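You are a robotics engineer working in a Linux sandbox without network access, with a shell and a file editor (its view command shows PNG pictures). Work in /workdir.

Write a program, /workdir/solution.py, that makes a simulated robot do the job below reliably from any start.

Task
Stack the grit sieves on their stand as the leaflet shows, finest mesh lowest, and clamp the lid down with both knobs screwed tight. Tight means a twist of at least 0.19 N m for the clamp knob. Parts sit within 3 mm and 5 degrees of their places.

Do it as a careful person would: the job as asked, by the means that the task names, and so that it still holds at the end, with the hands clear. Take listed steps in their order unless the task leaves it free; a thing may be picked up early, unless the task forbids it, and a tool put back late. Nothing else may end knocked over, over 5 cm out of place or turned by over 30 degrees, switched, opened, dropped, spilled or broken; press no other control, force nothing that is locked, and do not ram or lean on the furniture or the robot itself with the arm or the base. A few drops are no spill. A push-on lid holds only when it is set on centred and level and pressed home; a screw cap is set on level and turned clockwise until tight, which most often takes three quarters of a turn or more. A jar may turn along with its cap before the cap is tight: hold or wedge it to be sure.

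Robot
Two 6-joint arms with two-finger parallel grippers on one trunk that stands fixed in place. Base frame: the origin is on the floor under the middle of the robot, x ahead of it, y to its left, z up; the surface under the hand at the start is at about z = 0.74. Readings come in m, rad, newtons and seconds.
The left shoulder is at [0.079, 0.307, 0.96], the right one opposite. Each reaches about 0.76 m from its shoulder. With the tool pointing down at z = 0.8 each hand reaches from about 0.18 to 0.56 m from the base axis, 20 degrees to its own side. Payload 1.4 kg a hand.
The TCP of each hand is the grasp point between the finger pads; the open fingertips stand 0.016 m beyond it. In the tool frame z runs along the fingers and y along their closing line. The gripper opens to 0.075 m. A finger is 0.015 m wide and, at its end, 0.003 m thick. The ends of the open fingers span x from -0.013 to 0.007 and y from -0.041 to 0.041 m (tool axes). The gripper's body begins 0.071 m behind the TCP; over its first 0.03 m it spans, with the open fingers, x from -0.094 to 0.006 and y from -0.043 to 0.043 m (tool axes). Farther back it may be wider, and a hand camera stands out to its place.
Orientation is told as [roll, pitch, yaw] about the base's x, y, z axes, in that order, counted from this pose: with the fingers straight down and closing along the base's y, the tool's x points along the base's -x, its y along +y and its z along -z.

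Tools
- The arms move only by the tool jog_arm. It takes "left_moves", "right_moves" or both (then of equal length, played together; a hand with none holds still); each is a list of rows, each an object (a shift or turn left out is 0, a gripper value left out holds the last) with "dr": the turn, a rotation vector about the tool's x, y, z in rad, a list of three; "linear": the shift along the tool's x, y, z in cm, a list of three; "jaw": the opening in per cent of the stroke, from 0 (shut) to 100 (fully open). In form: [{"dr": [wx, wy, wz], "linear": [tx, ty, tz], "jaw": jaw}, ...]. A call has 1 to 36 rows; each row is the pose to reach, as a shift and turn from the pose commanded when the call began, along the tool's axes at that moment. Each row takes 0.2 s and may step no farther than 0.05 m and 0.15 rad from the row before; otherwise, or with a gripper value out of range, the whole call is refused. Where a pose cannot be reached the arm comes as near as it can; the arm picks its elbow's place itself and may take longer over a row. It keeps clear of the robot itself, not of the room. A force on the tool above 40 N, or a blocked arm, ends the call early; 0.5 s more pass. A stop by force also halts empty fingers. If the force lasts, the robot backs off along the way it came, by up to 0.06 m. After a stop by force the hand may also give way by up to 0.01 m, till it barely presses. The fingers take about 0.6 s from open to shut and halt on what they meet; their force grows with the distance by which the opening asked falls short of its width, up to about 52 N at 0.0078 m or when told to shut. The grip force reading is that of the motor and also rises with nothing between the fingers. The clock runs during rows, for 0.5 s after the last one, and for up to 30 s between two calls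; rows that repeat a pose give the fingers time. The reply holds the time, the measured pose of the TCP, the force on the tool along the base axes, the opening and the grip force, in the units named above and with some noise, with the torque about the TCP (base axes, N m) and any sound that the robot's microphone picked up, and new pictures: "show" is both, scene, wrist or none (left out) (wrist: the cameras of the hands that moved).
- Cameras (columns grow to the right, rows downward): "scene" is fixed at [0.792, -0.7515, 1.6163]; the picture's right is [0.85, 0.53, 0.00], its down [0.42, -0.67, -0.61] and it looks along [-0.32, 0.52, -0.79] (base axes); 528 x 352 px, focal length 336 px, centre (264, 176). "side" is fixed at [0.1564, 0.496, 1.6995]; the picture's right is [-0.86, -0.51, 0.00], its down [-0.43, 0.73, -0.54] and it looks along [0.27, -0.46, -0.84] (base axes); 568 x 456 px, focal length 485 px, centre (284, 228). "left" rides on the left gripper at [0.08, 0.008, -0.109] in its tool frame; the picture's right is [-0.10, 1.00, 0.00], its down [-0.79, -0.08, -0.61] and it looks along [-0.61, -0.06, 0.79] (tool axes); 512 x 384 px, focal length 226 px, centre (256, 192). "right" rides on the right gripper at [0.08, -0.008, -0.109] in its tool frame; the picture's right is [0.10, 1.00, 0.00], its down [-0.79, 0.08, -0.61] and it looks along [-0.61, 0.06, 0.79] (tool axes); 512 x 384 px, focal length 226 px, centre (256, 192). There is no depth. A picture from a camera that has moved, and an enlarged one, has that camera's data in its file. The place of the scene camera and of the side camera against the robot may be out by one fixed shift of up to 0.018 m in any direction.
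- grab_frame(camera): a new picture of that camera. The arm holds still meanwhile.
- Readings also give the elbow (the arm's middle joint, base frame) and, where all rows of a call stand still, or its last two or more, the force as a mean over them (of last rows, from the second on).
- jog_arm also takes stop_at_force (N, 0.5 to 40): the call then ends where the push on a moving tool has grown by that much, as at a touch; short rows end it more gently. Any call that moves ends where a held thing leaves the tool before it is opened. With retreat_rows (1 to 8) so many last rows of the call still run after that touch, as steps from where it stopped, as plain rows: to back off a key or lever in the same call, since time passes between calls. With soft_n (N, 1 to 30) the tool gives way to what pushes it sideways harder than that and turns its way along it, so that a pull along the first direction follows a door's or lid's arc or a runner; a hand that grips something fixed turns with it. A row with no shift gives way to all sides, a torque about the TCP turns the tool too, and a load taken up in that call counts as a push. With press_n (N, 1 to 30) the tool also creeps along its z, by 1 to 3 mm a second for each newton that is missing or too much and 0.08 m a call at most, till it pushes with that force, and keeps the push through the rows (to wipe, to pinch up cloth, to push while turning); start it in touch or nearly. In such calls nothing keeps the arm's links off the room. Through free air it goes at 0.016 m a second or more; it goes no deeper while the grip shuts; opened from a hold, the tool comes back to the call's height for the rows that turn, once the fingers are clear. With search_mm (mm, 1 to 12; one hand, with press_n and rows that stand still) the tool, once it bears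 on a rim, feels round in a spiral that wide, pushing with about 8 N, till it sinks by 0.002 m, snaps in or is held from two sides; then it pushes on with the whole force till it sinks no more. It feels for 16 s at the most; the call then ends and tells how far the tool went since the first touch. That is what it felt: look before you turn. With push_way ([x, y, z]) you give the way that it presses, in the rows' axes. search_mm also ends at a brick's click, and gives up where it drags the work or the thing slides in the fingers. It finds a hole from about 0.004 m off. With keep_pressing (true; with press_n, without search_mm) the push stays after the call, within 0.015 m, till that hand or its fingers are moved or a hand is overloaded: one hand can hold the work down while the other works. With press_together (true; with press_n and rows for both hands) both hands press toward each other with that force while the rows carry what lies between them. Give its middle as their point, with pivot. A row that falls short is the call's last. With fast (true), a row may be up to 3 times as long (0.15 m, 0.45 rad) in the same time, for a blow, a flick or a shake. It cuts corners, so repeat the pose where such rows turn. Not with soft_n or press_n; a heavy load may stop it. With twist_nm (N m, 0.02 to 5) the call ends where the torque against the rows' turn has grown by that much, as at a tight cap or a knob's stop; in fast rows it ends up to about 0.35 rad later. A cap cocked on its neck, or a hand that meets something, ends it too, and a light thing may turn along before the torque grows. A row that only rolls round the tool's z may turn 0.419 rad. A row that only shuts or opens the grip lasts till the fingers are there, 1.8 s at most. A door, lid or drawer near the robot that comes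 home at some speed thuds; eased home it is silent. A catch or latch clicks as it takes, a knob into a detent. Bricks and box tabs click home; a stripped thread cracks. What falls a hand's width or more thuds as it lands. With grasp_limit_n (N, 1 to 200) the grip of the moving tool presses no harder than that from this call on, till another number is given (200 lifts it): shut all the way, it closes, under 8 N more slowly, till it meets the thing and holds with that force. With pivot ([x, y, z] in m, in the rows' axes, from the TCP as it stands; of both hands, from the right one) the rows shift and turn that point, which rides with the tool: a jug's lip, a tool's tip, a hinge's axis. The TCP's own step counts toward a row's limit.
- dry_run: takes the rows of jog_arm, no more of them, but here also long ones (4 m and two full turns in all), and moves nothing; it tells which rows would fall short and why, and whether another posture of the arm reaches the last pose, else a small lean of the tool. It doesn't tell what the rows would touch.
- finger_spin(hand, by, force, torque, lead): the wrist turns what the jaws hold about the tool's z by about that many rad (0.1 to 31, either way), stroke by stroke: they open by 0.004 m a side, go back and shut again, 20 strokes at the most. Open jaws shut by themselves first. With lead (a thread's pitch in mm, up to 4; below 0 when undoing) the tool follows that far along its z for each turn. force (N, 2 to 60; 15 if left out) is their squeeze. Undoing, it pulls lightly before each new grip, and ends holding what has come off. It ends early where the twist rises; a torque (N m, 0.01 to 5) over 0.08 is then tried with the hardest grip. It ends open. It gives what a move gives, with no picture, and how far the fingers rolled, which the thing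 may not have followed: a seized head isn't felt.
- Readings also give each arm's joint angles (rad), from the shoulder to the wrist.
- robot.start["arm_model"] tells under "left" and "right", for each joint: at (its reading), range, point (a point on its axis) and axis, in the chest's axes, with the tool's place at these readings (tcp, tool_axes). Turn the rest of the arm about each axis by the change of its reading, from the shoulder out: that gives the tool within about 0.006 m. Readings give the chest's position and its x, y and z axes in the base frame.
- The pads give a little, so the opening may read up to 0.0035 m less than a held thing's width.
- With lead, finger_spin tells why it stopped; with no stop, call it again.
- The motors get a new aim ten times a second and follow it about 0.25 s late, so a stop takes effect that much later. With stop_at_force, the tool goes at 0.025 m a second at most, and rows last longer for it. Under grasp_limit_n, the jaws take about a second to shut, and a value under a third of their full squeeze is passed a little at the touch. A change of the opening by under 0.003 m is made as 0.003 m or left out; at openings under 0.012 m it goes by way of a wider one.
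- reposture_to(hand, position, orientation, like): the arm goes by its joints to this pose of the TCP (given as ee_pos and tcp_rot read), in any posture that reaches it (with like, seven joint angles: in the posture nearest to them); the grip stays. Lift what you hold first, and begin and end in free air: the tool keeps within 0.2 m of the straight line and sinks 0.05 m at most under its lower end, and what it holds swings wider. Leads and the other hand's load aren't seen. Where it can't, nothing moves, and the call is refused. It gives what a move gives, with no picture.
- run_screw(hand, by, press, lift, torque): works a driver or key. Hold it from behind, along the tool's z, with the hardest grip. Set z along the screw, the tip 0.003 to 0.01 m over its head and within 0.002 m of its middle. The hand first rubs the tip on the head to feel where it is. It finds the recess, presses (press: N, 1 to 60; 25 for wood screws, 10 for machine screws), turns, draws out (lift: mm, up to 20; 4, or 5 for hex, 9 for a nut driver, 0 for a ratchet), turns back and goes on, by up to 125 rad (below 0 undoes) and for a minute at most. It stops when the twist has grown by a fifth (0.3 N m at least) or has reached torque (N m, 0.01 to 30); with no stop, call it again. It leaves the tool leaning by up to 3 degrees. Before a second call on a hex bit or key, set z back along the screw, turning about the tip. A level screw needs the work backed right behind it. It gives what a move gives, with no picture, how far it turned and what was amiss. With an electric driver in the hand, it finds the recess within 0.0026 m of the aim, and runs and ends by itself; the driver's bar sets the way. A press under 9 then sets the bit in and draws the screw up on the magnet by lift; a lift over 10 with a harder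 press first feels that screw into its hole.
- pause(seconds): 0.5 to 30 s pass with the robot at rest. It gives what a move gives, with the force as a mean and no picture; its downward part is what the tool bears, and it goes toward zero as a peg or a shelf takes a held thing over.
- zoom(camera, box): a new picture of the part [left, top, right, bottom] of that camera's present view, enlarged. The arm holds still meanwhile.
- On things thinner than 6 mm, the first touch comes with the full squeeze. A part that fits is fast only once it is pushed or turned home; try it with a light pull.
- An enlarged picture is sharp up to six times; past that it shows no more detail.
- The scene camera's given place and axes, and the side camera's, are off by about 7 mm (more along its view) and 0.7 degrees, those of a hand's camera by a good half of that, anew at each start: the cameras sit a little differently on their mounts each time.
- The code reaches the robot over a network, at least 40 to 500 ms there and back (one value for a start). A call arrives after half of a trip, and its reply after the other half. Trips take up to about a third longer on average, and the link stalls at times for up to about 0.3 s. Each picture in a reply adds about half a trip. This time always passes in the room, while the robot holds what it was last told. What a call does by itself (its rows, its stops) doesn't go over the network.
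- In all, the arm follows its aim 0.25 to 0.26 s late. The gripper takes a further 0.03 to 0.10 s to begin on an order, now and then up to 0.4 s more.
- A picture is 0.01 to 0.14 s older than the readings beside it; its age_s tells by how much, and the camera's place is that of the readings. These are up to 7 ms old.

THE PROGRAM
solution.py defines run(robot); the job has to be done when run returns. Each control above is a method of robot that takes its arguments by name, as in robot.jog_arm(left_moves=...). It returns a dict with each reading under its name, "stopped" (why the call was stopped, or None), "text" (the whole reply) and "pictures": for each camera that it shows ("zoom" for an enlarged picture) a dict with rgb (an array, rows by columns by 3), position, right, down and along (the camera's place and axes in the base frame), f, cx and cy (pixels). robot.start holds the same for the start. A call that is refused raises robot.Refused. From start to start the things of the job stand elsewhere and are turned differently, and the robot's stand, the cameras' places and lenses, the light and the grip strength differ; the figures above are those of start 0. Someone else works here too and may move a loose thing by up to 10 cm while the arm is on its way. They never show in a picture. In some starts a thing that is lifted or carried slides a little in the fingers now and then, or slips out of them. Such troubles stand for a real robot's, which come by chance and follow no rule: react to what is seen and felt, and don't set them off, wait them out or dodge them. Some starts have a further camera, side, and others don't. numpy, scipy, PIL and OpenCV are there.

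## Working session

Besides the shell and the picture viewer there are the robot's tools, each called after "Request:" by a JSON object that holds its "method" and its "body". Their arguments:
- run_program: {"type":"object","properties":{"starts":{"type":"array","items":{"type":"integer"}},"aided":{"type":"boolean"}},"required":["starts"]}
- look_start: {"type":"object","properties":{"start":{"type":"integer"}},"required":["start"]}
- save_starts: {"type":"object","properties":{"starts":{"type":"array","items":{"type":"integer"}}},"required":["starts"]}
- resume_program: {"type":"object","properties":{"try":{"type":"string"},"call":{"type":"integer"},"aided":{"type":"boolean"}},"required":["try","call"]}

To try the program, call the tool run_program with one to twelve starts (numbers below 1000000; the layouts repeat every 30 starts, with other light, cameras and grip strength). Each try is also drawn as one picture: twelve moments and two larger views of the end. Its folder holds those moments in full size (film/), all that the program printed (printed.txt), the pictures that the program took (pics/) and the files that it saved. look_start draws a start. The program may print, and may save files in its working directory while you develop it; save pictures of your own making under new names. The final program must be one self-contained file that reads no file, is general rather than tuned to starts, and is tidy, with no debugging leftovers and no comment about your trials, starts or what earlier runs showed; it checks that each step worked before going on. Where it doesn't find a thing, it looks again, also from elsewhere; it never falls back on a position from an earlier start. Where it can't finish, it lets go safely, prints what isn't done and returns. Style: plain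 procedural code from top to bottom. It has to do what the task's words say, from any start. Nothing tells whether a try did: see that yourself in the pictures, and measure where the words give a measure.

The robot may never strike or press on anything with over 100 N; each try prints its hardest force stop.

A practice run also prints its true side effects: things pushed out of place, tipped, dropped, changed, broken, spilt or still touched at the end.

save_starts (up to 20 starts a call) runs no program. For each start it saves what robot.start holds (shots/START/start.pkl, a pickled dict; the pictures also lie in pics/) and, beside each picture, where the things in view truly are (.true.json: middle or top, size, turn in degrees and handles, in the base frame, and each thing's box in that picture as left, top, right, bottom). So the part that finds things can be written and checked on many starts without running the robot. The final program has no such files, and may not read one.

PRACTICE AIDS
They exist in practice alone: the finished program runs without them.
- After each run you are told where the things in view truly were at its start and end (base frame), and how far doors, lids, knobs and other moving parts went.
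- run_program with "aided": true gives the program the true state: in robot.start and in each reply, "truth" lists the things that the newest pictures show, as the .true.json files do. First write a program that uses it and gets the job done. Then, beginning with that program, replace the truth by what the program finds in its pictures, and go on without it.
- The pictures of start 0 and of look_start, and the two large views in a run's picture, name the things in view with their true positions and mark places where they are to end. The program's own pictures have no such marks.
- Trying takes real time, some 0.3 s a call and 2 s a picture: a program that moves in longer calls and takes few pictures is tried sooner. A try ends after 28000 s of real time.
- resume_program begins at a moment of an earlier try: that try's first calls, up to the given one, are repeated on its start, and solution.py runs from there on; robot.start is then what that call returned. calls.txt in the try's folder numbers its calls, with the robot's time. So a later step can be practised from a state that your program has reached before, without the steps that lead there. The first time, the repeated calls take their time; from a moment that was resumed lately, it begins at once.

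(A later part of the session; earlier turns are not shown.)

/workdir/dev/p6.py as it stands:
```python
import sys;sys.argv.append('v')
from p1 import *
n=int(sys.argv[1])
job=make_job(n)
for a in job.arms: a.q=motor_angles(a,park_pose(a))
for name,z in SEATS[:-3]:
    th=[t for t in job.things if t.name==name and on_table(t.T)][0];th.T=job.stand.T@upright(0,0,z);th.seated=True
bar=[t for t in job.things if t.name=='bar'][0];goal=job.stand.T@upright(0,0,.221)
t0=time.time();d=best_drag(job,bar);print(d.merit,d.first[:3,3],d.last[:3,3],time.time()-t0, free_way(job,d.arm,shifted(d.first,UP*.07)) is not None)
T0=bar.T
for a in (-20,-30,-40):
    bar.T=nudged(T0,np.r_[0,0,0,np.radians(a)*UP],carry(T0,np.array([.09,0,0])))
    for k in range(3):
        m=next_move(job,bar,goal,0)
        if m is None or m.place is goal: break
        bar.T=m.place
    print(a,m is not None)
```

```bash
cd /workdir/dev && cat src/60_move.py src/70_survey.py
```

```text
# ---------------------------------------------------------------- moving and looking

def jog(job, arm, angles, jaw=None, **options):
    """Send the arm through readings of its joints, as shifts from where it is; returns why it was stopped, if it was."""
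    grip = {} if jaw is None else {'jaw': 100 * jaw / STROKE}
    base = arm.q
    for first in range(0, len(angles), 36):
        batch = np.array(angles[first:first + 36])
        rows = [{'dr': logm(step[:3, :3]).tolist(), 'linear': (100 * step[:3, 3]).tolist(), **grip}
                for step in inv(reading_pose(arm, base)) @ reading_pose(arm, batch)]
        try:
            reply = job.robot.jog_arm(**{arm.hand + '_moves': rows}, **options)
        except job.robot.Refused as refusal:
            trace('REFUSED', refusal)  #dev
            return str(refusal)
        base, reached = batch[-1], joints(arm.side, inv(mount(arm.side)) @ read_pose(reply, arm.hand))
        trace('jog', arm.hand[0], len(rows), jaw, options or '', 'err', np.round(1000 * (reading_pose(arm, reached) - reading_pose(arm, base))[:3, 3], 1), 'F', reply[arm.hand + '_force'], 'M', reply[arm.hand + '_torque'], 'w', 1000 * reply[arm.hand + '_grip_width'], (reply['stopped'] or '')[:110], level=2)  #dev
        for q in [q for q in batch if not reply['stopped'] and abs(q[0] - base[0]) > 0.01] + [reached]:
            note_angles(arm, q)
        arm.width, arm.force, arm.torque = (reply[arm.hand + key] for key in ('_grip_width', '_force', '_torque'))
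        arm.parked = False
        if arm.part and arm.width < 0.4 * grip_of(arm.part.name).width:
            trace('DROPPED', arm.part.name, tool_pose(arm)[:3, 3])  #dev
            move_spot(job, arm.part, upright(*(tool_pose(arm) @ inv(arm.hold))[:2, 3]))
            arm.part.lost, arm.part = True, None
            return 'the part has left the fingers'
        if reply['stopped'] or abs(reached - base).max() > 0.06:
            return reply['stopped'] or 'the arm fell short'
    return None


def follow(job, arm, poses, jaw=None, **options):
    """Take the true tool through the poses, making up for the play of the first joint."""
    q = motor_angles(arm, np.array(poses))
    play, bearing = arm.play, arm.q[0]
    for row in q:
        if abs(row[0] - bearing) > 0.0004:
            play, bearing = -np.sign(row[0] - bearing) * PLAY, row[0]
        row[0] += arm.play - play
    return jog(job, arm, q, jaw, **options)


def straight(job, arm, goal, step=0.01, settle=2, **options):
    """Move the tool along a line and let it settle."""
    start = tool_pose(arm)
    change = np.r_[goal[:3, 3] - start[:3, 3], logm(goal[:3, :3] @ start[:3, :3].T)]
    count = int(max(np.linalg.norm(change[:3]) / step, np.linalg.norm(change[3:]) / 0.08)) + 1
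    shares = np.minimum(np.arange(1, count + settle + 1) / count, 1)
    return follow(job, arm, [nudged(start, share * change, start[:3, 3]) for share in shares], **options)


def settle(job, arm, goal):
    """Move the tool to a pose close by, again if friction leaves it short; returns why it was stopped, if it was."""
    for _ in range(3):
        stopped = straight(job, arm, goal, step=0.006, settle=3)
        if stopped or np.linalg.norm((tool_pose(arm) - goal)[:2, 3]) < 0.0004:
            break
    return stopped


def set_jaw(job, arm, opening):
    return jog(job, arm, [arm.q] * 4, opening)


def perch(arm, outward, radius, z, pitch, twist=0):
    """A tool pose from its bearing and heading in degrees toward the arm's own side."""
    return from_polar(arm, np.array([-arm.side * np.radians(outward), radius, z - 0.96, -arm.side * np.radians(twist), 0,
                                     np.radians(pitch)]))


def travel(job, arm, goal, jaw=None):
    """Go to the pose by a free way, with the other arm out of the way; returns whether it got there."""
    for other in job.arms:
        if other is not arm and not park(job, other):
            return False
    return go(job, arm, goal, jaw)


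def go(job, arm, goal, jaw=None):
    way = free_way(job, arm, goal) if joint_room(motor_angles(arm, goal)) > 0 else None
    return way is not None and not follow(job, arm, [*way, goal, goal], jaw)


def park(job, arm):
    if not arm.parked:
        arm.parked = go(job, arm, perch(arm, 45, 0.22, 1.04, 15))
    return arm.parked


def shoot(job, arm, box):
    """An enlarged picture from the hand's camera, with the state of the arm."""
    picture = job.robot.zoom(camera=arm.hand, box=[int(edge) for edge in box])['pictures']['zoom']
    note_angles(arm, joints(arm.side, inv(mount(arm.side)) @ picture_pose(picture) @ inv(arm.lens.T)))
    return Record(picture=picture, arm=arm, q=arm.q, play=arm.play, opening=arm.width + 0.002 * (arm.part is not None))


def view_of(shot):
    view = Record(**vars(make_view(shot.picture)), arm=shot.arm, q=shot.q, play=shot.play)
    hide_gripper(view, inv(shot.arm.eye), shot.opening)
    return view


def look(job, arm, points=None):
    """A view from the hand's camera: enlarged to take in the points, else whole."""
    corner, span = np.zeros(2), arm.lens.size
    if points is not None:
        uv = np.clip(pixels(arm.lens, carry(inv(tool_pose(arm) @ arm.eye), points)), 0, arm.lens.size)
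        span = span * np.clip(((uv.max(0) - uv.min(0) + 28) / span).max(), 0.25, 1)
        corner = np.clip((uv.max(0) + uv.min(0) - span) / 2, 0, arm.lens.size - span)
    return view_of(shoot(job, arm, np.r_[corner, corner + span]))


def covers_for(job, view, but):
    """The shapes and poses, in the camera's frame, of the things near the hand that may hide others."""
    arm, camera = view.arm, camera_of(view)
    covers = [(shape_of(thing.name), inv(camera) @ thing.T) for thing in job.things
              if thing is not but and thing is not arm.part and thing.name != 'leaflet' and not thing.lost
              and np.linalg.norm(thing.T[:2, 3] - camera[:2, 3]) < 0.3]
    return covers + ([(shape_of(arm.part.name), inv(camera) @ held_pose(arm))] if arm.part and arm.part is not but else [])


def sight(job, view, thing, T, across, along, turn, **options):
    """The fit of a thing that should be near T, with its pose in the room as `world`; None if it isn't seen there."""
    camera = camera_of(view)
    fit = locate(view, shape_of(thing.name), inv(camera) @ T, across, along, turn, covers_for(job, view, thing), **options)
    if fit:
        fit.world = camera @ fit.T
    snap(view, thing, T, fit, covers_for(job, view, thing), (across, along, turn), options)  #dev
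    return fit if fit and fit.score > 0.25 else None


# ---------------------------------------------------------------- surveying the table

ROUND_PARTS = ['pan', 'collar', 'lid', 'knob', 'knob'] + 4 * ['frame'] + [c + ' insert' for c in ('red', 'yellow', 'green', 'blue')]
LOOKOUTS = ((35, 0.36, 1.04, 18, 0), (15, 0.36, 1.04, 22, -45), (0, 0.45, 1.04, 32, 0), (-20, 0.36, 1.04, 22, 45),
            (-40, 0.36, 1.04, 20, 0), (-25, 0.2, 1.03, 6, 0), (20, 0.2, 1.03, 6, 0))
MORE_LOOKOUTS = ((55, 0.3, 1.04, 12, 0), (25, 0.44, 1.04, 30, 10), (0, 0.3, 1.04, 12, 0), (-25, 0.44, 1.04, 30, -10),
                 (-55, 0.28, 1.04, 12, 0), (-10, 0.3, 1.04, 8, -70), (0, 0.3, 1.04, 8, 70))
HALVES = (0, 0, 272, 204), (240, 0, 512, 204)


def find_eye(job, arm):
    """Measure where the camera sits on the tool from the open fingers in its picture; returns whether that worked."""
    fit = locate(make_view(shoot(job, arm, (156, 125, 356, 275)).picture), OPEN_FINGERS, inv(arm.lens.T), 0.003, 0.008, 0.006)
    trace('eye', arm.hand, fit and fit.score, fit and 1000 * (inv(fit.T) - arm.lens.T)[:3, 3])  #dev
    if fit and fit.score > 0.55:
        arm.eye = inv(fit.T)
    return arm.eye is not arm.lens.T


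def build_map(job, shots):
    """Find the things in the survey's pictures and calibrate the arms by them; returns the names that are missing."""
    job.sightings = []
    for shot in shots:
        for name, fit in shot.found:
            add_sighting(job, shot, name, fit)
    gather(job, ROUND_PARTS, 0.06)
    calibrate(job, (60, 30, 15, 8, 4))
    job.things = gather(job, ROUND_PARTS, 0.015)
    calibrate(job)
    for name in ('stand', 'bar', 'leaflet'):
        T = find_flat(map(view_of, shots), name)
        if T is not None:
            thing = new_spot(name, T)
            for shot in shots:
                fit = locate(view_of(shot), SHAPES[name], inv(camera_of(shot)) @ T, 0.004, 0.004, 0.025)
                if fit and fit.share > 0.35 and fit.score > 0.3:
                    add_sighting(job, shot, name, fit, thing)
            job.things += [thing] if job.sightings and job.sightings[-1].spot is thing else []
    calibrate(job)
    missing = ROUND_PARTS + ['stand', 'bar', 'leaflet']
    for thing in job.things:
        if sum(s.score for s in job.sightings if s.spot is thing) > 0.5:
            missing.remove(thing.name)
    return missing


def survey(job):
    """Look over the table with both hands, again from other places if something is missing; returns what still is."""
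    for arm in job.arms:
        go(job, arm, perch(arm, -np.degrees(arm.q[0]), 0.22, 1.03, 12), STROKE)
    shots = []
    for lookouts in (LOOKOUTS, MORE_LOOKOUTS):
        for arm in job.arms:
            for lookout in lookouts:
                if travel(job, arm, perch(arm, *lookout)) and (arm.eye is not arm.lens.T or find_eye(job, arm)):
                    for box in HALVES:
                        shots.append(shoot(job, arm, box))
                        shots[-1].found = find_round(view_of(shots[-1]), sorted(set(ROUND_PARTS)))
        missing = build_map(job, shots)
        if not missing:
            break
    names = [thing.name for thing in job.things]
    missing = [name for name in missing if names.count(name) < max(ROUND_PARTS.count(name), 1)]
    if not missing:
        job.stand = job.things[names.index('stand')]
        job.area = cv2.convexHull(np.float32([thing.T[:2, 3] for thing in job.things if thing.name != 'leaflet']))
        job.sides = [block(0.6, y, TABLE + 0.14, 0, (0.4, 0.5)) for y in (job.area[..., 1].min() - 0.64, job.area[..., 1].max() + 0.64)]
    return missing


def scan(job, view):
    """Bring the map up to date with the loose parts that a wide view shows."""
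    camera = camera_of(view)
    unseen = [thing for thing in job.things if not thing.seated and thing is not view.arm.part and on_table(thing.T)]
    names = sorted({thing.name for thing in unseen})
    found = find_round(view, [name for name in names if name != 'bar'])
    T = find_flat([view], 'bar') if 'bar' in names else None
    fit = T is not None and locate(view, SHAPES['bar'], inv(camera) @ T, 0.004, 0.004, 0.04)
    if fit and fit.score > 0.5 and fit.share > 0.6:
        found.append(('bar', fit))
    found = [(name, fit) for name, fit in found if np.linalg.norm(fit.T[:3, 3]) < view.f / 600]

    def distance(thing, fit):
        return np.linalg.norm((camera @ fit.T - thing.T)[:2, 3])

    for moved in (False, True):
        for name, fit in found:
            T, doubt = camera @ fit.T, 0.003 + 0.04 * np.linalg.norm(fit.T[:3, 3])
            there = [t for t in job.things if not t.lost and t is not view.arm.part and distance(t, fit) < min(2 * doubt, 0.04)]
            if not moved:
                owners = [t for t in unseen if t.name == name and not t.lost and distance(t, fit) < doubt
                          and (name != 'bar' or abs(np.sin(yaw_of(T) - yaw_of(t.T))) < 0.05)]
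            else:
                owners = [t for t in unseen if t.name == name and (t.lost or distance(t, fit) < 0.12)
                          and all(other is t for other in there) and abs(T[2, 3] - TABLE) < 0.6 * doubt]
            if owners:
                thing = min(owners, key=lambda t: (not t.lost, distance(t, fit)))
                unseen = [t for t in unseen if t is not thing]
                if moved:
                    trace('MOVED', name, thing.T[:2, 3], T[:3, 3], 'score', fit.score)  #dev
                    move_spot(job, thing, upright(*T[:2, 3], TABLE, yaw_of(T)))
                add_sighting(job, view, name, Record(**{**vars(fit), 'T': inv(camera) @ facing(thing, T, thing.T[:3, 0])}), thing)
    calibrate(job)


def search(job, thing, arm):
    """Look for a lost part, first from where the arm is, then from the lookouts nearest to where it was last."""
    last = thing.T[:3, 3].copy()

    def remoteness(entry):
        camera = perch(*entry) @ entry[0].eye
        return np.linalg.norm(carry(inv(camera), last) - [0, -0.1, 0.33])

    scan(job, look(job, arm))
    for entry in sorted([(arm, *lookout) for arm in job.arms for lookout in LOOKOUTS + MORE_LOOKOUTS], key=remoteness):
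        if not thing.lost:
            break
        if travel(job, entry[0], perch(*entry), STROKE):
            for box in HALVES:
                scan(job, view_of(shoot(job, entry[0], box)))
    return not thing.lost
```

```bash
cd /workdir/dev && cat src/80_handle.py src/90_tighten.py src/95_run.py; cat build.py devlog.py; cat x6.py
```

```text
# ---------------------------------------------------------------- taking and setting down

def outline_of(thing, T):
    return carry(T, hull_points(thing.name))


def check_hold(job, view):
    """Measure how the part sits in the fingers, where it may have slid or turned; returns whether it was seen."""
    arm = view.arm
    tool, T = tool_pose(arm), held_pose(arm)
    x, y, z = inv(arm.eye)[:3, :3].T
    lever = carry(inv(arm.hold @ arm.eye), shape_of(arm.part.name).middle) - carry(inv(arm.eye), PAD)
    slides = np.array([np.r_[0.004 * x, 0, 0, 0], np.r_[0.004 * z, 0, 0, 0], 0.1 * np.r_[np.cross(y, lever), y]])
    fit = sight(job, view, arm.part, T, 0.002, 0.002, 0.03)
    slid = sight(job, view, arm.part, T, 0.001, 0.001, 0.02, slides=slides)
    if slid and (not fit or slid.score > fit.score + 0.03):
        fit = slid
    if fit:
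        arm.hold = inv(facing(arm.part, fit.world, np.cross(tool[:3, 1], UP))) @ tool
    return fit is not None


def back_off(job, arm, rise):
    straight(job, arm, shifted(tool_pose(arm), UP * rise), settle=1)


def take(job, thing, move):
    """Pick the thing up as planned; returns whether it is in the hand."""
    arm, grip, name = move.arm, grip_of(thing.name), thing.name
    planned, rise, hover = thing.T, rise_at(name, thing.T), shape_of(name).height - grip.tip + 0.01
    if not travel(job, arm, shifted(move.tool, UP * rise), grip.opening):
        return False
    if on_table(planned):
        before = [other.T for other in job.things]
        scan(job, look(job, arm))
        if any(np.linalg.norm((other.T - T)[:3, 3]) > 0.008 for other, T in zip(job.things, before)):
            return False
    for height in (hover, 0):
        view = look(job, arm, outline_of(thing, thing.T))
        fit = sight(job, view, thing, thing.T, 0.003, 0.003, 0.02)
        if not fit or fit.score < 0.35:
            back_off(job, arm, rise - hover if not height else 0)
            thing.lost = True
            return False
        if on_table(planned):
            add_sighting(job, view, name, fit, thing)
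            calibrate(job)
        seen = camera_of(view) @ fit.T
        tool = nudged(move.tool, np.r_[(seen - planned)[:3, 3], 0, 0, logm(seen[:3, :3] @ planned[:3, :3].T)[2]], planned[:3, 3])
        if height:
            straight(job, arm, shifted(tool, UP * height))
    blocked_way = straight(job, arm, shifted(tool, UP * hover), settle=0) or straight(job, arm, tool, stop_at_force=12)
    if not blocked_way:
        set_jaw(job, arm, 0)
    trace('width', 1000 * arm.width)  #dev
    if blocked_way or not 0.4 * grip.width < arm.width < grip.width + 0.004:
        set_jaw(job, arm, grip.opening)
        back_off(job, arm, rise)
        return False
    arm.part, arm.hold = thing, move.hold
    straight(job, arm, shifted(tool, UP * rise))
    if arm.part:
        check_hold(job, look(job, arm, outline_of(thing, held_pose(arm))))
    return arm.part is not None


def step_aside(job, arm):
    """The shortest shift of the hand from which the held bar leaves both studs in sight, or None."""
    tool = tool_pose(arm)
    view = Record(f=arm.lens.f, centre=arm.lens.centre, free=np.ones(arm.lens.size[::-1].astype(int), np.float32))
    hide_gripper(view, inv(arm.eye), arm.width)
    tips = carry(job.stand.T, np.vstack([circle(0.007, z, 8) + [x, 0, 0] for x in (-POST, POST) for z in (0.235, STUD_TOP)]))
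    shifts = [side * tool[:3, 1] + back * np.cross(UP, tool[:3, 1]) + up * UP
              for side in np.arange(-0.08, 0.081, 0.01) for back in np.arange(-0.02, 0.061, 0.01) for up in (0, 0.02, 0.04)]
    for shift in sorted(shifts, key=np.linalg.norm):
        seen = in_sight(view, carry(inv(shifted(tool, shift) @ arm.eye), tips), [(SHAPES['bar'], inv(arm.hold @ arm.eye))])
        if seen.all() and joint_room(motor_angles(arm, shifted(tool, 1.25 * shift))) > 0.02:
            return shift
    return None


def see_stand(job, arm, *doubt):
    """The stand's pose as the hand sees it from where it is, or None."""
    view = look(job, arm, carry(job.stand.T, np.array([(x, 0, z) for x in (-0.09, 0.09) for z in (0, STUD_TOP)])))
    fit = sight(job, view, job.stand, job.stand.T, *doubt)
    return fit and fit.world


def see_studs(job, arm):
    """The stand's pose, seen from a little aside because the held bar hides the studs; or None."""
    tool, shift = tool_pose(arm), step_aside(job, arm)
    trace('aside', shift)  #dev
    if shift is not None:
        if not go(job, arm, shifted(tool, 1.25 * shift)) or straight(job, arm, shifted(tool, shift), step=0.004):
            return None
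    stand = see_stand(job, arm, 0.003, 0.003, 0.01)
    if stand is not None and shift is not None:
        straight(job, arm, shifted(tool, (stand - job.stand.T)[:3] @ [0, 0, SHOULDER, 1]), step=0.006)
    return stand


def see_host(job, view, host):
    """The pose of what the held part is to sit on, or None. A stud is too thin to show its distance; the map tells that."""
    if view.arm.part.name == 'knob':
        slides = np.c_[np.diag([0.0004, 0.002, 0.0004]) @ view.arm.eye[:3, :3], np.zeros((3, 3))]
        fit = sight(job, view, host, host.T, 0.0002, 0.0002, 0.001, slides=slides)
    else:
        fit = sight(job, view, host, host.T, 0.003, 0.003, 0.01)
    return fit and fit.world


def line_up(job, arm, aim, host, offset):
    """Bring the held part just above its seat by what the camera shows; returns the pose to lower it to, or None."""
    thing, seat, grip = arm.part, inv(host.T) @ aim, grip_of(arm.part.name)
    clear = grip.sink + 0.004
    seen = see_studs(job, arm) if thing.name == 'bar' else None
    for tries in range(6):
        if not arm.part:
            return None
        view = look(job, arm, np.vstack([outline_of(thing, held_pose(arm)), outline_of(thing, aim)]))
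        if not check_hold(job, view):
            return None
        seen = seen if thing.name == 'bar' else see_host(job, view, host)
        if seen is None:
            return None
        aim = upright(*((seen @ seat)[:3, 3] + offset), yaw_of(seen @ seat))
        miss = (held_pose(arm) - aim)[:3, 3] - UP * clear
        trace('miss', np.round(1000 * miss, 1), 'tilt', np.degrees(tilt_of(held_pose(arm))), 'yaw', np.degrees(yaw_of(inv(aim) @ held_pose(arm))))  #dev
        if abs(miss[2]) < 0.003 and np.hypot(*miss[:2]) < grip.slack + 0.00015 * tries and tilt_of(held_pose(arm)) < 0.02:
            break
        if settle(job, arm, shifted(aim, UP * clear) @ arm.hold):
            return None
    return aim


def lower(job, arm, aim):
    """Lower the held part straight down to the height of `aim`; returns whether it got there level.

    A leaning hand gives way forward as it presses, so a part that catches on an edge is drawn back once, to let it slip in.
    """
    stopped = straight(job, arm, shifted(tool_pose(arm), UP * (aim - held_pose(arm))[2, 3] - UP * 0.001), step=0.004, stop_at_force=12)
    if arm.part and not stopped and held_pose(arm)[2, 3] > aim[2, 3] + 0.0025:
        trace('rock', np.round(1000 * (held_pose(arm) - aim)[:3, 3], 1))  #dev
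        tool = tool_pose(arm)
        back = np.cross(UP, tool[:3, 1])
        follow(job, arm, [shifted(tool, 0.001 * (k * back - UP)) for k in (1, 2, 3, 4, 5, 6, 6, 4, 2, 1, 1, 1)])
    hidden = arm.part and 'insert' in arm.part.name and not on_table(aim)
    if not arm.part or not (hidden or check_hold(job, look(job, arm, outline_of(arm.part, aim)))):
        return False
    trace('down', np.round(1000 * (held_pose(arm) - aim)[:3, 3], 1), 'tilt', np.degrees(tilt_of(held_pose(arm))))  #dev
    return held_pose(arm)[2, 3] < aim[2, 3] + 0.003 and tilt_of(held_pose(arm)) < 0.04


def centre(job, arm):
    """Draw the top of the stack, by the ring in the hand, onto the stand's axis: the play of its joints adds up."""
    stand, T = see_stand(job, arm, 0.002, 0.001, 0.003), held_pose(arm)
    lean = np.zeros(3) if stand is None else (carry(stand, UP * (T[2, 3] - TABLE)) - T[:3, 3]) * [1, 1, 0]
    trace('lean', 1000 * lean)  #dev
    if np.linalg.norm(lean) > 0.0008:
        settle(job, arm, shifted(tool_pose(arm), lean * min(1, 0.0025 / np.linalg.norm(lean)) + UP * 0.0007))


def check_seat(job, arm, thing, aim):
    """Look at a part that was let go, from higher up if in doubt, and note where it is; returns whether it is at `aim`."""
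    for rise in (rise_at(thing.name, aim), 0.04):
        back_off(job, arm, rise)
        view = look(job, arm, outline_of(thing, aim))
        fit = sight(job, view, thing, aim, 0.003, 0.003, 0.04)
        there = (fit is not None and np.linalg.norm((fit.world - aim)[:2, 3]) < 0.006 and tilt_of(fit.world) < 0.055
                 and fit.world[2, 3] < aim[2, 3] + 0.0035)
        if there and fit.score > 0.4:
            break
    if not fit:
        thing.lost = True
    elif not there:
        trace('NOT SEATED')  #dev
        move_spot(job, thing, fit.world)
    elif 'insert' not in thing.name or on_table(aim):
        add_sighting(job, view, thing.name, fit, thing)
        calibrate(job)
    return there


def put(job, arm, place, host=None, offset=np.zeros(3)):
    """Set the held part down at the place, lined up with its host if it has one; returns whether it was let go there."""
    thing, grip, rise = arm.part, grip_of(arm.part.name), rise_at(arm.part.name, place)
    ease, tools = rate(job, arm, thing, place, arm.hold[None])
    if ease.max() == -np.inf or not travel(job, arm, shifted(tools[0, ease.argmax()], UP * rise)):
        return False
    aim = tools[0, ease.argmax()] @ inv(arm.hold)
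    if host:
        aim = line_up(job, arm, aim, host, offset - 0.0022 * tool_pose(arm)[:3, 2] * [1, 1, 0] * (thing.name == 'knob'))
    else:
        check_hold(job, look(job, arm, outline_of(thing, held_pose(arm))))
        straight(job, arm, shifted(aim, UP * 0.012) @ arm.hold, stop_at_force=12)
    stages = (0.018, 0) if host and thing.name == 'bar' else (0,)
    if aim is None or not all(arm.part and lower(job, arm, shifted(aim, UP * stage)) for stage in stages):
        back_off(job, arm, place[2, 3] + rise - held_pose(arm)[2, 3])
        return False
    if host and thing.name in ('frame', 'collar', 'lid'):
        centre(job, arm)
        aim = upright(*held_pose(arm)[:2, 3], aim[2, 3])
    arm.part = None
    set_jaw(job, arm, grip.opening)
    move_spot(job, thing, upright(*aim[:2, 3], place[2, 3], yaw_of(aim)))
    thing.seated = check_seat(job, arm, thing, aim) and host is not None
    return True


def put_aside(job, arm):
    """Set the held part down at a free place on the table nearby; returns whether the hand is empty."""
    thing = arm.part
    places = [T for T in rests(job, thing) if on_table(T)]
    places.sort(key=lambda T: np.linalg.norm((T - held_pose(arm))[:2, 3]))
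    for T in [T for T in places if rate(job, arm, thing, T, arm.hold[None])[0].max() > 0][:5]:
        if arm.part:
            put(job, arm, T)
    return arm.part is None


def drag(job, bar):
    """Turn the bar on the table with the fingertips; returns whether there was a way to."""
    way = best_drag(job, bar)
    if way.merit == -np.inf or not travel(job, way.arm, shifted(way.first, UP * 0.07), 0):
        return False
    if not straight(job, way.arm, way.first, stop_at_force=8):
        straight(job, way.arm, way.last, stop_at_force=8)
    back_off(job, way.arm, 0.07)
    bar.lost = True
    return search(job, bar, way.arm)


def let_go(job, arm):
    """Empty the hand: at a free place if one can be reached, else by lowering the part until it touches."""
    if arm.part and not put_aside(job, arm):
        straight(job, arm, shifted(tool_pose(arm), UP * (TABLE - held_pose(arm)[2, 3])), stop_at_force=6)
        arm.part = None
        set_jaw(job, arm, min(arm.width + 0.016, STROKE))
        back_off(job, arm, 0.06)


def bring(job, thing, host, x, z):
    """Seat the thing on its host, at x along the stand and z above the table; returns whether it sits there."""
    arm, failed = job.arms[0], []
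    for _ in range(14):
        checkpoint(job)  #dev
        if thing.seated or thing.lost and not search(job, thing, arm):
            break
        goal = upright(*carry(host.T, np.array([x, 0, 0]))[:2], TABLE + z, yaw_of(host.T))
        move = next_move(job, thing, goal, failed)
        if move is None:
            if thing.name == 'bar' and on_table(thing.T) and drag(job, thing):
                continue
            break
        arm = move.arm
        if not take(job, thing, move):
            failed += [move] * (not thing.lost)
            continue
        for along, across in (0, 0), (-1, 0), (1, 0), (0, 1), (0, -1), (-2.5, 0):
            if arm.part:
                y = tool_pose(arm)[:3, 1]
                put(job, arm, move.place, host if move.place is goal else None, 0.0012 * (along * np.cross(y, UP) + across * y))
        failed += [move] * (arm.part is not None)
        if arm.part and not put_aside(job, arm):
            break
    return thing.seated


# ---------------------------------------------------------------- tightening the knobs

KNOB_SEAT, THREAD, LEAD = 0.233, 0.0075, 0.00125
# The twist aimed at lies well over the 0.19 N m that count as tight, and under what turns the stand on the table.
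TIGHT = 0.32


def best_swing(job, knob):
    """The arm, its hold on the knob, and the two headings between which it turns the knob with the most ease."""
    T, holds, swings = upright(*knob.T[:2, 3], TABLE + KNOB_SEAT), holds_for('knob'), []
    for arm in job.arms:
        for hold, ease in zip(holds, rate(job, arm, knob, T, holds)[0]):
            for count in range(4, 13):
                worst = np.min([np.roll(ease, -k) for k in range(count + 1)], 0)
                swings.append(Record(arm=arm, hold=hold, low=HEADINGS[worst.argmax()], high=HEADINGS[worst.argmax()] + HEADINGS[count],
                                     merit=min(worst.max(), 0.35) + 0.04 * count - 0.7 * np.arccos(-hold[2, 2])))
    return max(swings, key=lambda swing: swing.merit)


def tool_on(swing, place, heading):
    return upright(*place, heading) @ swing.hold


def heading_in(swing):
    middle = (swing.low + swing.high) / 2
    return middle + yaw_of(upright(0, 0, 0, -middle) @ tool_pose(swing.arm) @ inv(swing.hold))


def swing_to(job, swing, place, end, step, **options):
    """Take the hand round the knob's axis to the heading `end`; returns why it was stopped, if it was."""
    start = heading_in(swing)
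    headings = np.r_[np.linspace(start, end, int(abs(end - start) / step) + 2)[1:], end, end]
    return follow(job, swing.arm, tool_on(swing, place, headings), **options)


def twist_of(swing):
    """The torque against a clockwise turn, about the knob's axis."""
    return (swing.arm.torque + np.cross(tool_pose(swing.arm)[:3, :3] @ -PAD, swing.arm.force))[2]


def wind(job, swing, place):
    """Turn the knob clockwise stroke by stroke, in small steps once it bears; returns whether the twist says it is tight."""
    arm, grip = swing.arm, GRIPS['knob']
    turns, bears, idle = 0.0, False, [0.0]
    for _ in range(int(9 * 2 * np.pi / (swing.high - swing.low))):
        set_jaw(job, arm, 0)
        if abs(arm.width - grip.width) > 0.004:
            return False
        start, twists = heading_in(swing), [0.0]
        if not bears:
            stopped = swing_to(job, swing, place, swing.low, 0.1 if place[2] > TABLE + KNOB_SEAT + 0.002 else 0.06, twist_nm=0.25)
            idle.append(twist_of(swing))
            twists.append(TIGHT if stopped else idle[-1] - np.median(idle))
        for _ in range(int((start - swing.low) / 0.035) * bears):
            tool = tool_pose(arm)
            jog(job, arm, [motor_angles(arm, nudged(tool, np.r_[0, 0, 0, -0.035 * UP], carry(tool, PAD)))] * 3)
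            twists.append(twist_of(swing) - max(np.median(idle), 0))
            trace('twist', twists[-1], 'F', arm.force, 'at', np.degrees(heading_in(swing) - start))  #dev
            if np.mean(twists[-2:]) > TIGHT and min(twists[-2:]) > 0.85 * TIGHT:
                trace('TIGHT', 'turns', turns, 'idle', np.median(idle), twists[-2:], arm.force)  #dev
                return True
        bears, turn = twists[-1] > 0.15, (start - heading_in(swing)) / (2 * np.pi)
        turns += turn  #dev
        trace('stroke', turns, 'twist', twists[-1], 'F', arm.force, 'off', 1000 * ((tool_pose(arm) @ inv(swing.hold))[:3, 3] - place))  #dev
        place = np.r_[place[:2], max(place[2] - LEAD * turn, TABLE + KNOB_SEAT)]
        jog(job, arm, [arm.q] * 3, grip.opening)
        if swing_to(job, swing, place, swing.high, 0.14):
            return False
    return False


def tighten(job, knob):
    """Screw a knob that rests on its stud down onto the bar; returns whether it is felt to be tight and seen to be down."""
    opening = GRIPS['knob'].opening
    for attempt in range(3):
        checkpoint(job)  #dev
        swing = best_swing(job, knob)
        arm, middle = swing.arm, (swing.low + swing.high) / 2
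        trace('plan', 'tighten', arm.hand, 'stops 0 merit', swing.merit, 'pitch', np.degrees(np.arccos(-swing.hold[2, 2])), 'range', np.degrees(swing.high - swing.low))  #dev
        if swing.merit == -np.inf or not travel(job, arm, tool_on(swing, knob.T[:3, 3] + UP * 0.026, middle), opening):
            return False
        for height in (0.018, 0):
            fit = sight(job, look(job, arm, outline_of(knob, knob.T)), knob, knob.T, 0.003, 0.003, 0.02)
            if not fit:
                return False
            move_spot(job, knob, upright(*fit.world[:3, 3]))
            straight(job, arm, tool_on(swing, knob.T[:3, 3] + UP * height, middle), stop_at_force=12)
        tight = not swing_to(job, swing, knob.T[:3, 3], swing.high, 0.14) and wind(job, swing, knob.T[:3, 3])
        set_jaw(job, arm, opening)
        back_off(job, arm, 0.026)
        seat = upright(*knob.T[:2, 3], TABLE + KNOB_SEAT)
        fit = sight(job, look(job, arm, outline_of(knob, seat)), knob, seat, 0.003, 0.003, 0.02)
        if fit:
            move_spot(job, knob, upright(*fit.world[:3, 3]))
            if tight and knob.T[2, 3] < seat[2, 3] + 0.003:
                return True
    return False


# ---------------------------------------------------------------- the job

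# Each step: the part, its place along the stand, and the height of its foot above the table.
STEPS = [('pan', 0, BASE)] + [step for level, colour in enumerate(('red', 'yellow', 'green', 'blue')) for step in (
    ('frame', 0, 0.042 + 0.028 * level), (colour + ' insert', 0, 0.05 + 0.028 * level))] + [
    ('collar', 0, 0.154), ('lid', 0, 0.19), ('bar', 0, SHOULDER)] + [('knob', x, KNOB_SEAT + THREAD) for x in (-POST, POST)]


def assemble(job):
    """Do the steps in order; returns what could not be done, or None."""
    missing = not job.things and survey(job)
    if missing:
        return 'could not find: ' + ', '.join(missing)
    for name, x, z in STEPS[len(job.stack):STOP]:
        thing = min((t for t in job.things if t.name == name and not t.seated),
                    key=lambda t: np.linalg.norm((t.T - job.stand.T)[:2, 3]))
        rings = [t for t in job.stack if 'insert' not in t.name]
        if not bring(job, thing, job.stand if name in ('pan', 'bar', 'knob') else rings[-1], x, z):
            return 'could not seat the ' + name
        job.stack.append(thing)
    loose = [knob for knob in job.stack if knob.name == 'knob' and not tighten(job, knob)]
    return f'{len(loose)} of the knobs could not be tightened' if loose else None


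def run(robot):
    job = Record(robot=robot, arms=[new_arm(robot.start, 'left', -1.0), new_arm(robot.start, 'right', 1.0)],
                 things=[], stack=[], sightings=[], sides=[])
    job = restored(job)  #dev
    trouble = assemble(job)
    checkpoint(job)  #dev
    for arm in job.arms:
        let_go(job, arm)
        park(job, arm)
    print('Not done: ' + trouble if trouble else 'The sieves are stacked and clamped.')
import glob,sys,base64,zlib
"""python build.py [final | extra.py | STOP=n | RUN:CALL (resume from that checkpoint) ...]"""
text=''.join(open(f).read() for f in sorted(glob.glob('/workdir/dev/src/*.py')))
if sys.argv[1:]==['final']:
    text=''.join(l for l in text.splitlines(True) if not l.rstrip().endswith('#dev')).replace(':STOP]',':]')
else:
    text+='\nSTOP=None\n'
    for a in sys.argv[1:]:
        if '=' in a: text+=a+'\n'
        elif ':' in a:
            run,call=a.split(':');f,=glob.glob(f'/workdir/runs/{run}*/job{int(call):04d}.pkl')
            text+=f'RESUME_AT={int(call)}\nRESUME={base64.b64encode(zlib.compress(open(f,"rb").read())).decode()!r}\n'
        else: text+='\n\n'+open(a).read()
    text+=open('/workdir/dev/devlog.py').read()
compile(text,'solution.py','exec')
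open('/workdir/solution.py','w').write(text)
print(text.count('\n'),'lines')


import pickle, time, traceback, sys
_TR = open('trace.txt', 'w'); _SN = [0]; _T0 = time.time(); _CALLS = [0]; _LAST = {}
def _fmt(x):
    if isinstance(x, (float, np.floating)): return '%.3g' % x if abs(x) < 1 else '%.1f' % x
    if isinstance(x, (np.ndarray, list, tuple)): return '[' + ' '.join(_fmt(v if not isinstance(v, (float, np.floating)) else round(float(v), 3)) for v in x) + ']'
    return str(x)
def trace(*a, level=1):
    print(('%d ' % _CALLS[0]) + '  ' * (level - 1) + ' '.join(_fmt(x) for x in a), file=_TR, flush=True)
SIGHTS = []
def snap(view, thing, T, fit, covers, sds=None, options=None):
    SIGHTS.append(dict(call=_CALLS[0], no=_SN[0], name=thing.name, T=T, camera=camera_of(view), fit=fit, sds=sds, options=options, hand=view.arm.hand, eye=view.arm.eye, width=view.arm.width,
        held=view.arm.part and view.arm.part.name, covers=[([k for k, v in SHAPES.items() if v is s][0], C) for s, C in covers]))
    im = view.rgb[:, :, ::-1].astype(np.uint8).copy()
    if fit:
        for a in pixels(view, seen_edges(view, shape_of(thing.name), fit.T, covers)[0]):
            cv2.circle(im, tuple(np.round(a * 16).astype(int)), 8, (0, 255, 0), -1, cv2.LINE_AA, 4)
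    name = 'v%04d_%d.jpg' % (_CALLS[0], _SN[0]); _SN[0] += 1
    if SNAPS: cv2.imwrite(name, im)
    sd = fit and 1000 * np.sqrt(np.diag(camera_of(view)[:3, :3] @ np.linalg.inv(fit.info + np.diag([1e4] * 3 + [1e3] * 3))[:3, :3] @ camera_of(view)[:3, :3].T))
    trace('see', thing.name, *(('none',) if not fit else ('sc %.2f sh %.2f' % (fit.score, fit.share), 'd', np.round(1000 * (fit.world - T)[:3, 3], 1), 'tilt %.1f' % np.degrees(tilt_of(fit.world)), 'sd', np.round(sd, 1))), name, level=2)
SNAPS = True
LOG = []
def _strip(r):
    r = dict(r)
    r['pictures'] = {k: {a: b for a, b in p.items() if a != 'rgb'} for k, p in r.get('pictures', {}).items()}
    return r
class Spy:
    def __init__(s, robot):
        s._r = robot; s.start = robot.start; s.Refused = robot.Refused; LOG.append(('start', {}, _strip(robot.start)))
    def __getattr__(s, name):
        def f(**kw):
            _CALLS[0] += 1
            r = getattr(s._r, name)(**kw); LOG.append((name, kw, _strip(r)))
            if r.get('truth'): _LAST['truth'] = r['truth']
            for line in r.get('text', '').split('\n'):
                if 'sound' in line or 'heard' in line: trace('SOUND', line)
            return r
        return f
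_run = run
def run(robot):
    try: _run(Spy(robot))
    except Exception: print(traceback.format_exc()[-1200:]); trace(traceback.format_exc())
    finally: trace('real time', time.time() - _T0, 'cpu', time.process_time()); pickle.dump(LOG, open('log.pkl', 'wb')); pickle.dump((globals().get('RESUME_AT', 0), SIGHTS), open('sights.pkl', 'wb'))
def checkpoint(job):
    robot, job.robot = job.robot, None
    pickle.dump(job, open('job%04d.pkl' % _CALLS[0], 'wb')); job.robot = robot
def restored(job):
    if 'RESUME' not in globals(): return job
    import base64, zlib
    old = pickle.loads(zlib.decompress(base64.b64decode(RESUME))); old.robot = job.robot; _CALLS[0] = RESUME_AT
    return old
if 'RESUME' in globals():
    def new_arm(*a): return None
def assemble(job):
    arm = [a for a in job.arms if a.part][0]
    thing = arm.part
    T0 = held_pose(arm); aim = upright(*T0[:2, 3], T0[2, 3] - 0.018, yaw_of(T0))
    y = tool_pose(arm)[:3, 1]; fwd = np.cross(y, UP)
    def rep(tag):
        r = [x for x in LOG if x[0] == 'jog_arm'][-1][2]
        d = 1000 * (held_pose(arm) - aim)[:3, 3]
        trace(tag, 'p', np.round([d @ fwd, d @ y, d[2]], 1), 'tilt', np.degrees(tilt_of(held_pose(arm))), 'F', r[arm.hand + '_force'], 't', r['time_s'])
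        return r
    for along, across, press, width in OFFS:
        if not arm.part: break
        off = 0.001 * (along * fwd + across * y)
        trace('=== offset', along, across, press, width)
        settle(job, arm, shifted(aim, off + UP * 0.018) @ arm.hold); rep('hover')
        straight(job, arm, shifted(tool_pose(arm), -UP * 0.011), step=0.004, stop_at_force=12); rep('lowered')
        if held_pose(arm)[2, 3] - aim[2, 3] > 0.0115:
            st = jog(job, arm, [arm.q] * 2, press_n=press, search_mm=width, push_way=(-tool_pose(arm)[2, :3]).tolist())
            r = rep('searched'); trace('stopped:', st); trace('text:', [l for l in r['text'].split('\n') if not l.startswith(('left_', 'right_', 'chest'))])
            if arm.part:
                check_hold(job, look(job, arm, outline_of(thing, held_pose(arm)))); rep('seen')
        if arm.part:
            back_off(job, arm, aim[2, 3] + 0.022 - held_pose(arm)[2, 3]); rep('up')
    if arm.part: put_aside(job, arm)
    return 'test'
```

```bash
cd /workdir/dev && python build.py && cat st.py d1.py && sed -i 's/next_move(job, *\(.*\), 0)/next_move(job, \1, [])/' p1.py p4.py p6.py; grep -n "next_move" p*.py; ls ../runs | tail -15; free -m
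```

```text
1676 lines
import sys,glob,re
"""python st.py RUN : one line per part"""
for d in sorted(glob.glob(f'/workdir/runs/{sys.argv[1]}*')):
    print('==',d.split('/')[-1],open(d+'/printed.txt').read().strip()[-100:]);line=''
    for l in open(d+'/trace.txt'):
        if re.match(r'\d+   ',l):
            if 'stopped' in l and 'left the tool' not in l and 'torque' not in l: line+=' STOP'
            if 'see' in l and 'none' in l: line+=' none'
            continue
        w=l.split()
        if len(w)<2: continue
        if w[1]=='plan':
            m=re.search(r'plan (.*) (left|right) stops (\d).*pitch (\S+)',l)
            if line: print(line)
            line=f'{w[0]:>4} {m[1][:6]:6} {m[2][0]}{m[4].split(".")[0]:2}'+('*' if m[3]!='0' else ' ')
        elif w[1]=='miss': line+=' m'
        elif w[1] in('lean','down'): line+=' '+w[1][0]+re.search(r'\[.*\]',l)[0]+(w[-1][:3] if w[1]=='down' else '')
        elif w[1] in('DROPPED','NOT','SOUND','real','Traceback','TIGHT','turned','REFUSED'): line+=' '+' '.join(w[1:])[:70]
        elif w[1]=='MOVED':
            a,b=[[float(x) for x in g.split()] for g in re.findall(r'\[(.*?)\]',l)];line+=' MOVED(%s %d)'%(w[2],1000*((a[0]-b[0])**2+(a[1]-b[1])**2)**.5)
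    print(line)
from lib import *
"""stack offsets from the stand (truth) at each plan"""
for d in sorted(glob.glob(f'/workdir/runs/{sys.argv[1]}*')):
    run=d.split('/')[-1]
    if not os.path.exists(d+'/log.pkl'): continue
    L=pickle.load(open(d+'/log.pkl','rb'));at=pickle.load(open(d+'/sights.pkl','rb'))[0]
    plans={int(l.split()[0])-at:l.split()[2][:3] for l in open(d+'/trace.txt') if l.split()[1:2]==['plan']};plans[len(L)-1]='end'
    st=None;now={};line=run[9:];prev=None
    for c,(n,kw,r) in enumerate(L):
        for t in r.get('truth') or []:
            if 'stand' in t['name']: st=np.array(t['centre'][:2])
        for t in r.get('truth') or []:
            if NAME.get(t['name']) in('pan','frame','collar','lid') and st is not None and np.linalg.norm(st-t['centre'][:2])<.008:
                for z in (.756,.782,.81,.838,.866,.894,.93):
                    if abs(t['foot_top_z'][0]-z)<.0015: now[z]=np.array(t['centre'][:2])
        if c in plans and now:
            o=np.round(1000*(now[max(now)]-st)).astype(int);line+=f' {o[0]},{o[1]} {plans[c]}'
    print(line,'|',*['%d,%d'%tuple(np.round(1000*(now[z]-st))) for z in sorted(now)])
p1.py:43:            m=next_move(job,th,goal,0)
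p4.py:15:            m=next_move(job,th,goal,0)
p6.py:14:        m=next_move(job,bar,goal,0)
017_start6
018_start10
019_start10
020_start0
020_start11
020_start12
020_start13
020_start15
020_start16
020_start18
020_start2
020_start5
020_start7
020_start8
020_start9
               total        used        free      shared  buff/cache   available
Mem:            3984         343        3689          13         152        3641
Swap:              0           0           0
```

```bash
cd /workdir/dev && sed -i 's/next_move(job,\(.*\),goal,0)/next_move(job,\1,goal,[])/' p1.py p4.py p6.py; grep -n "next_move" p*.py
```

```text
p1.py:43:            m=next_move(job,th,goal,[])
p4.py:15:            m=next_move(job,th,goal,[])
p6.py:14:        m=next_move(job,bar,goal,[])
```

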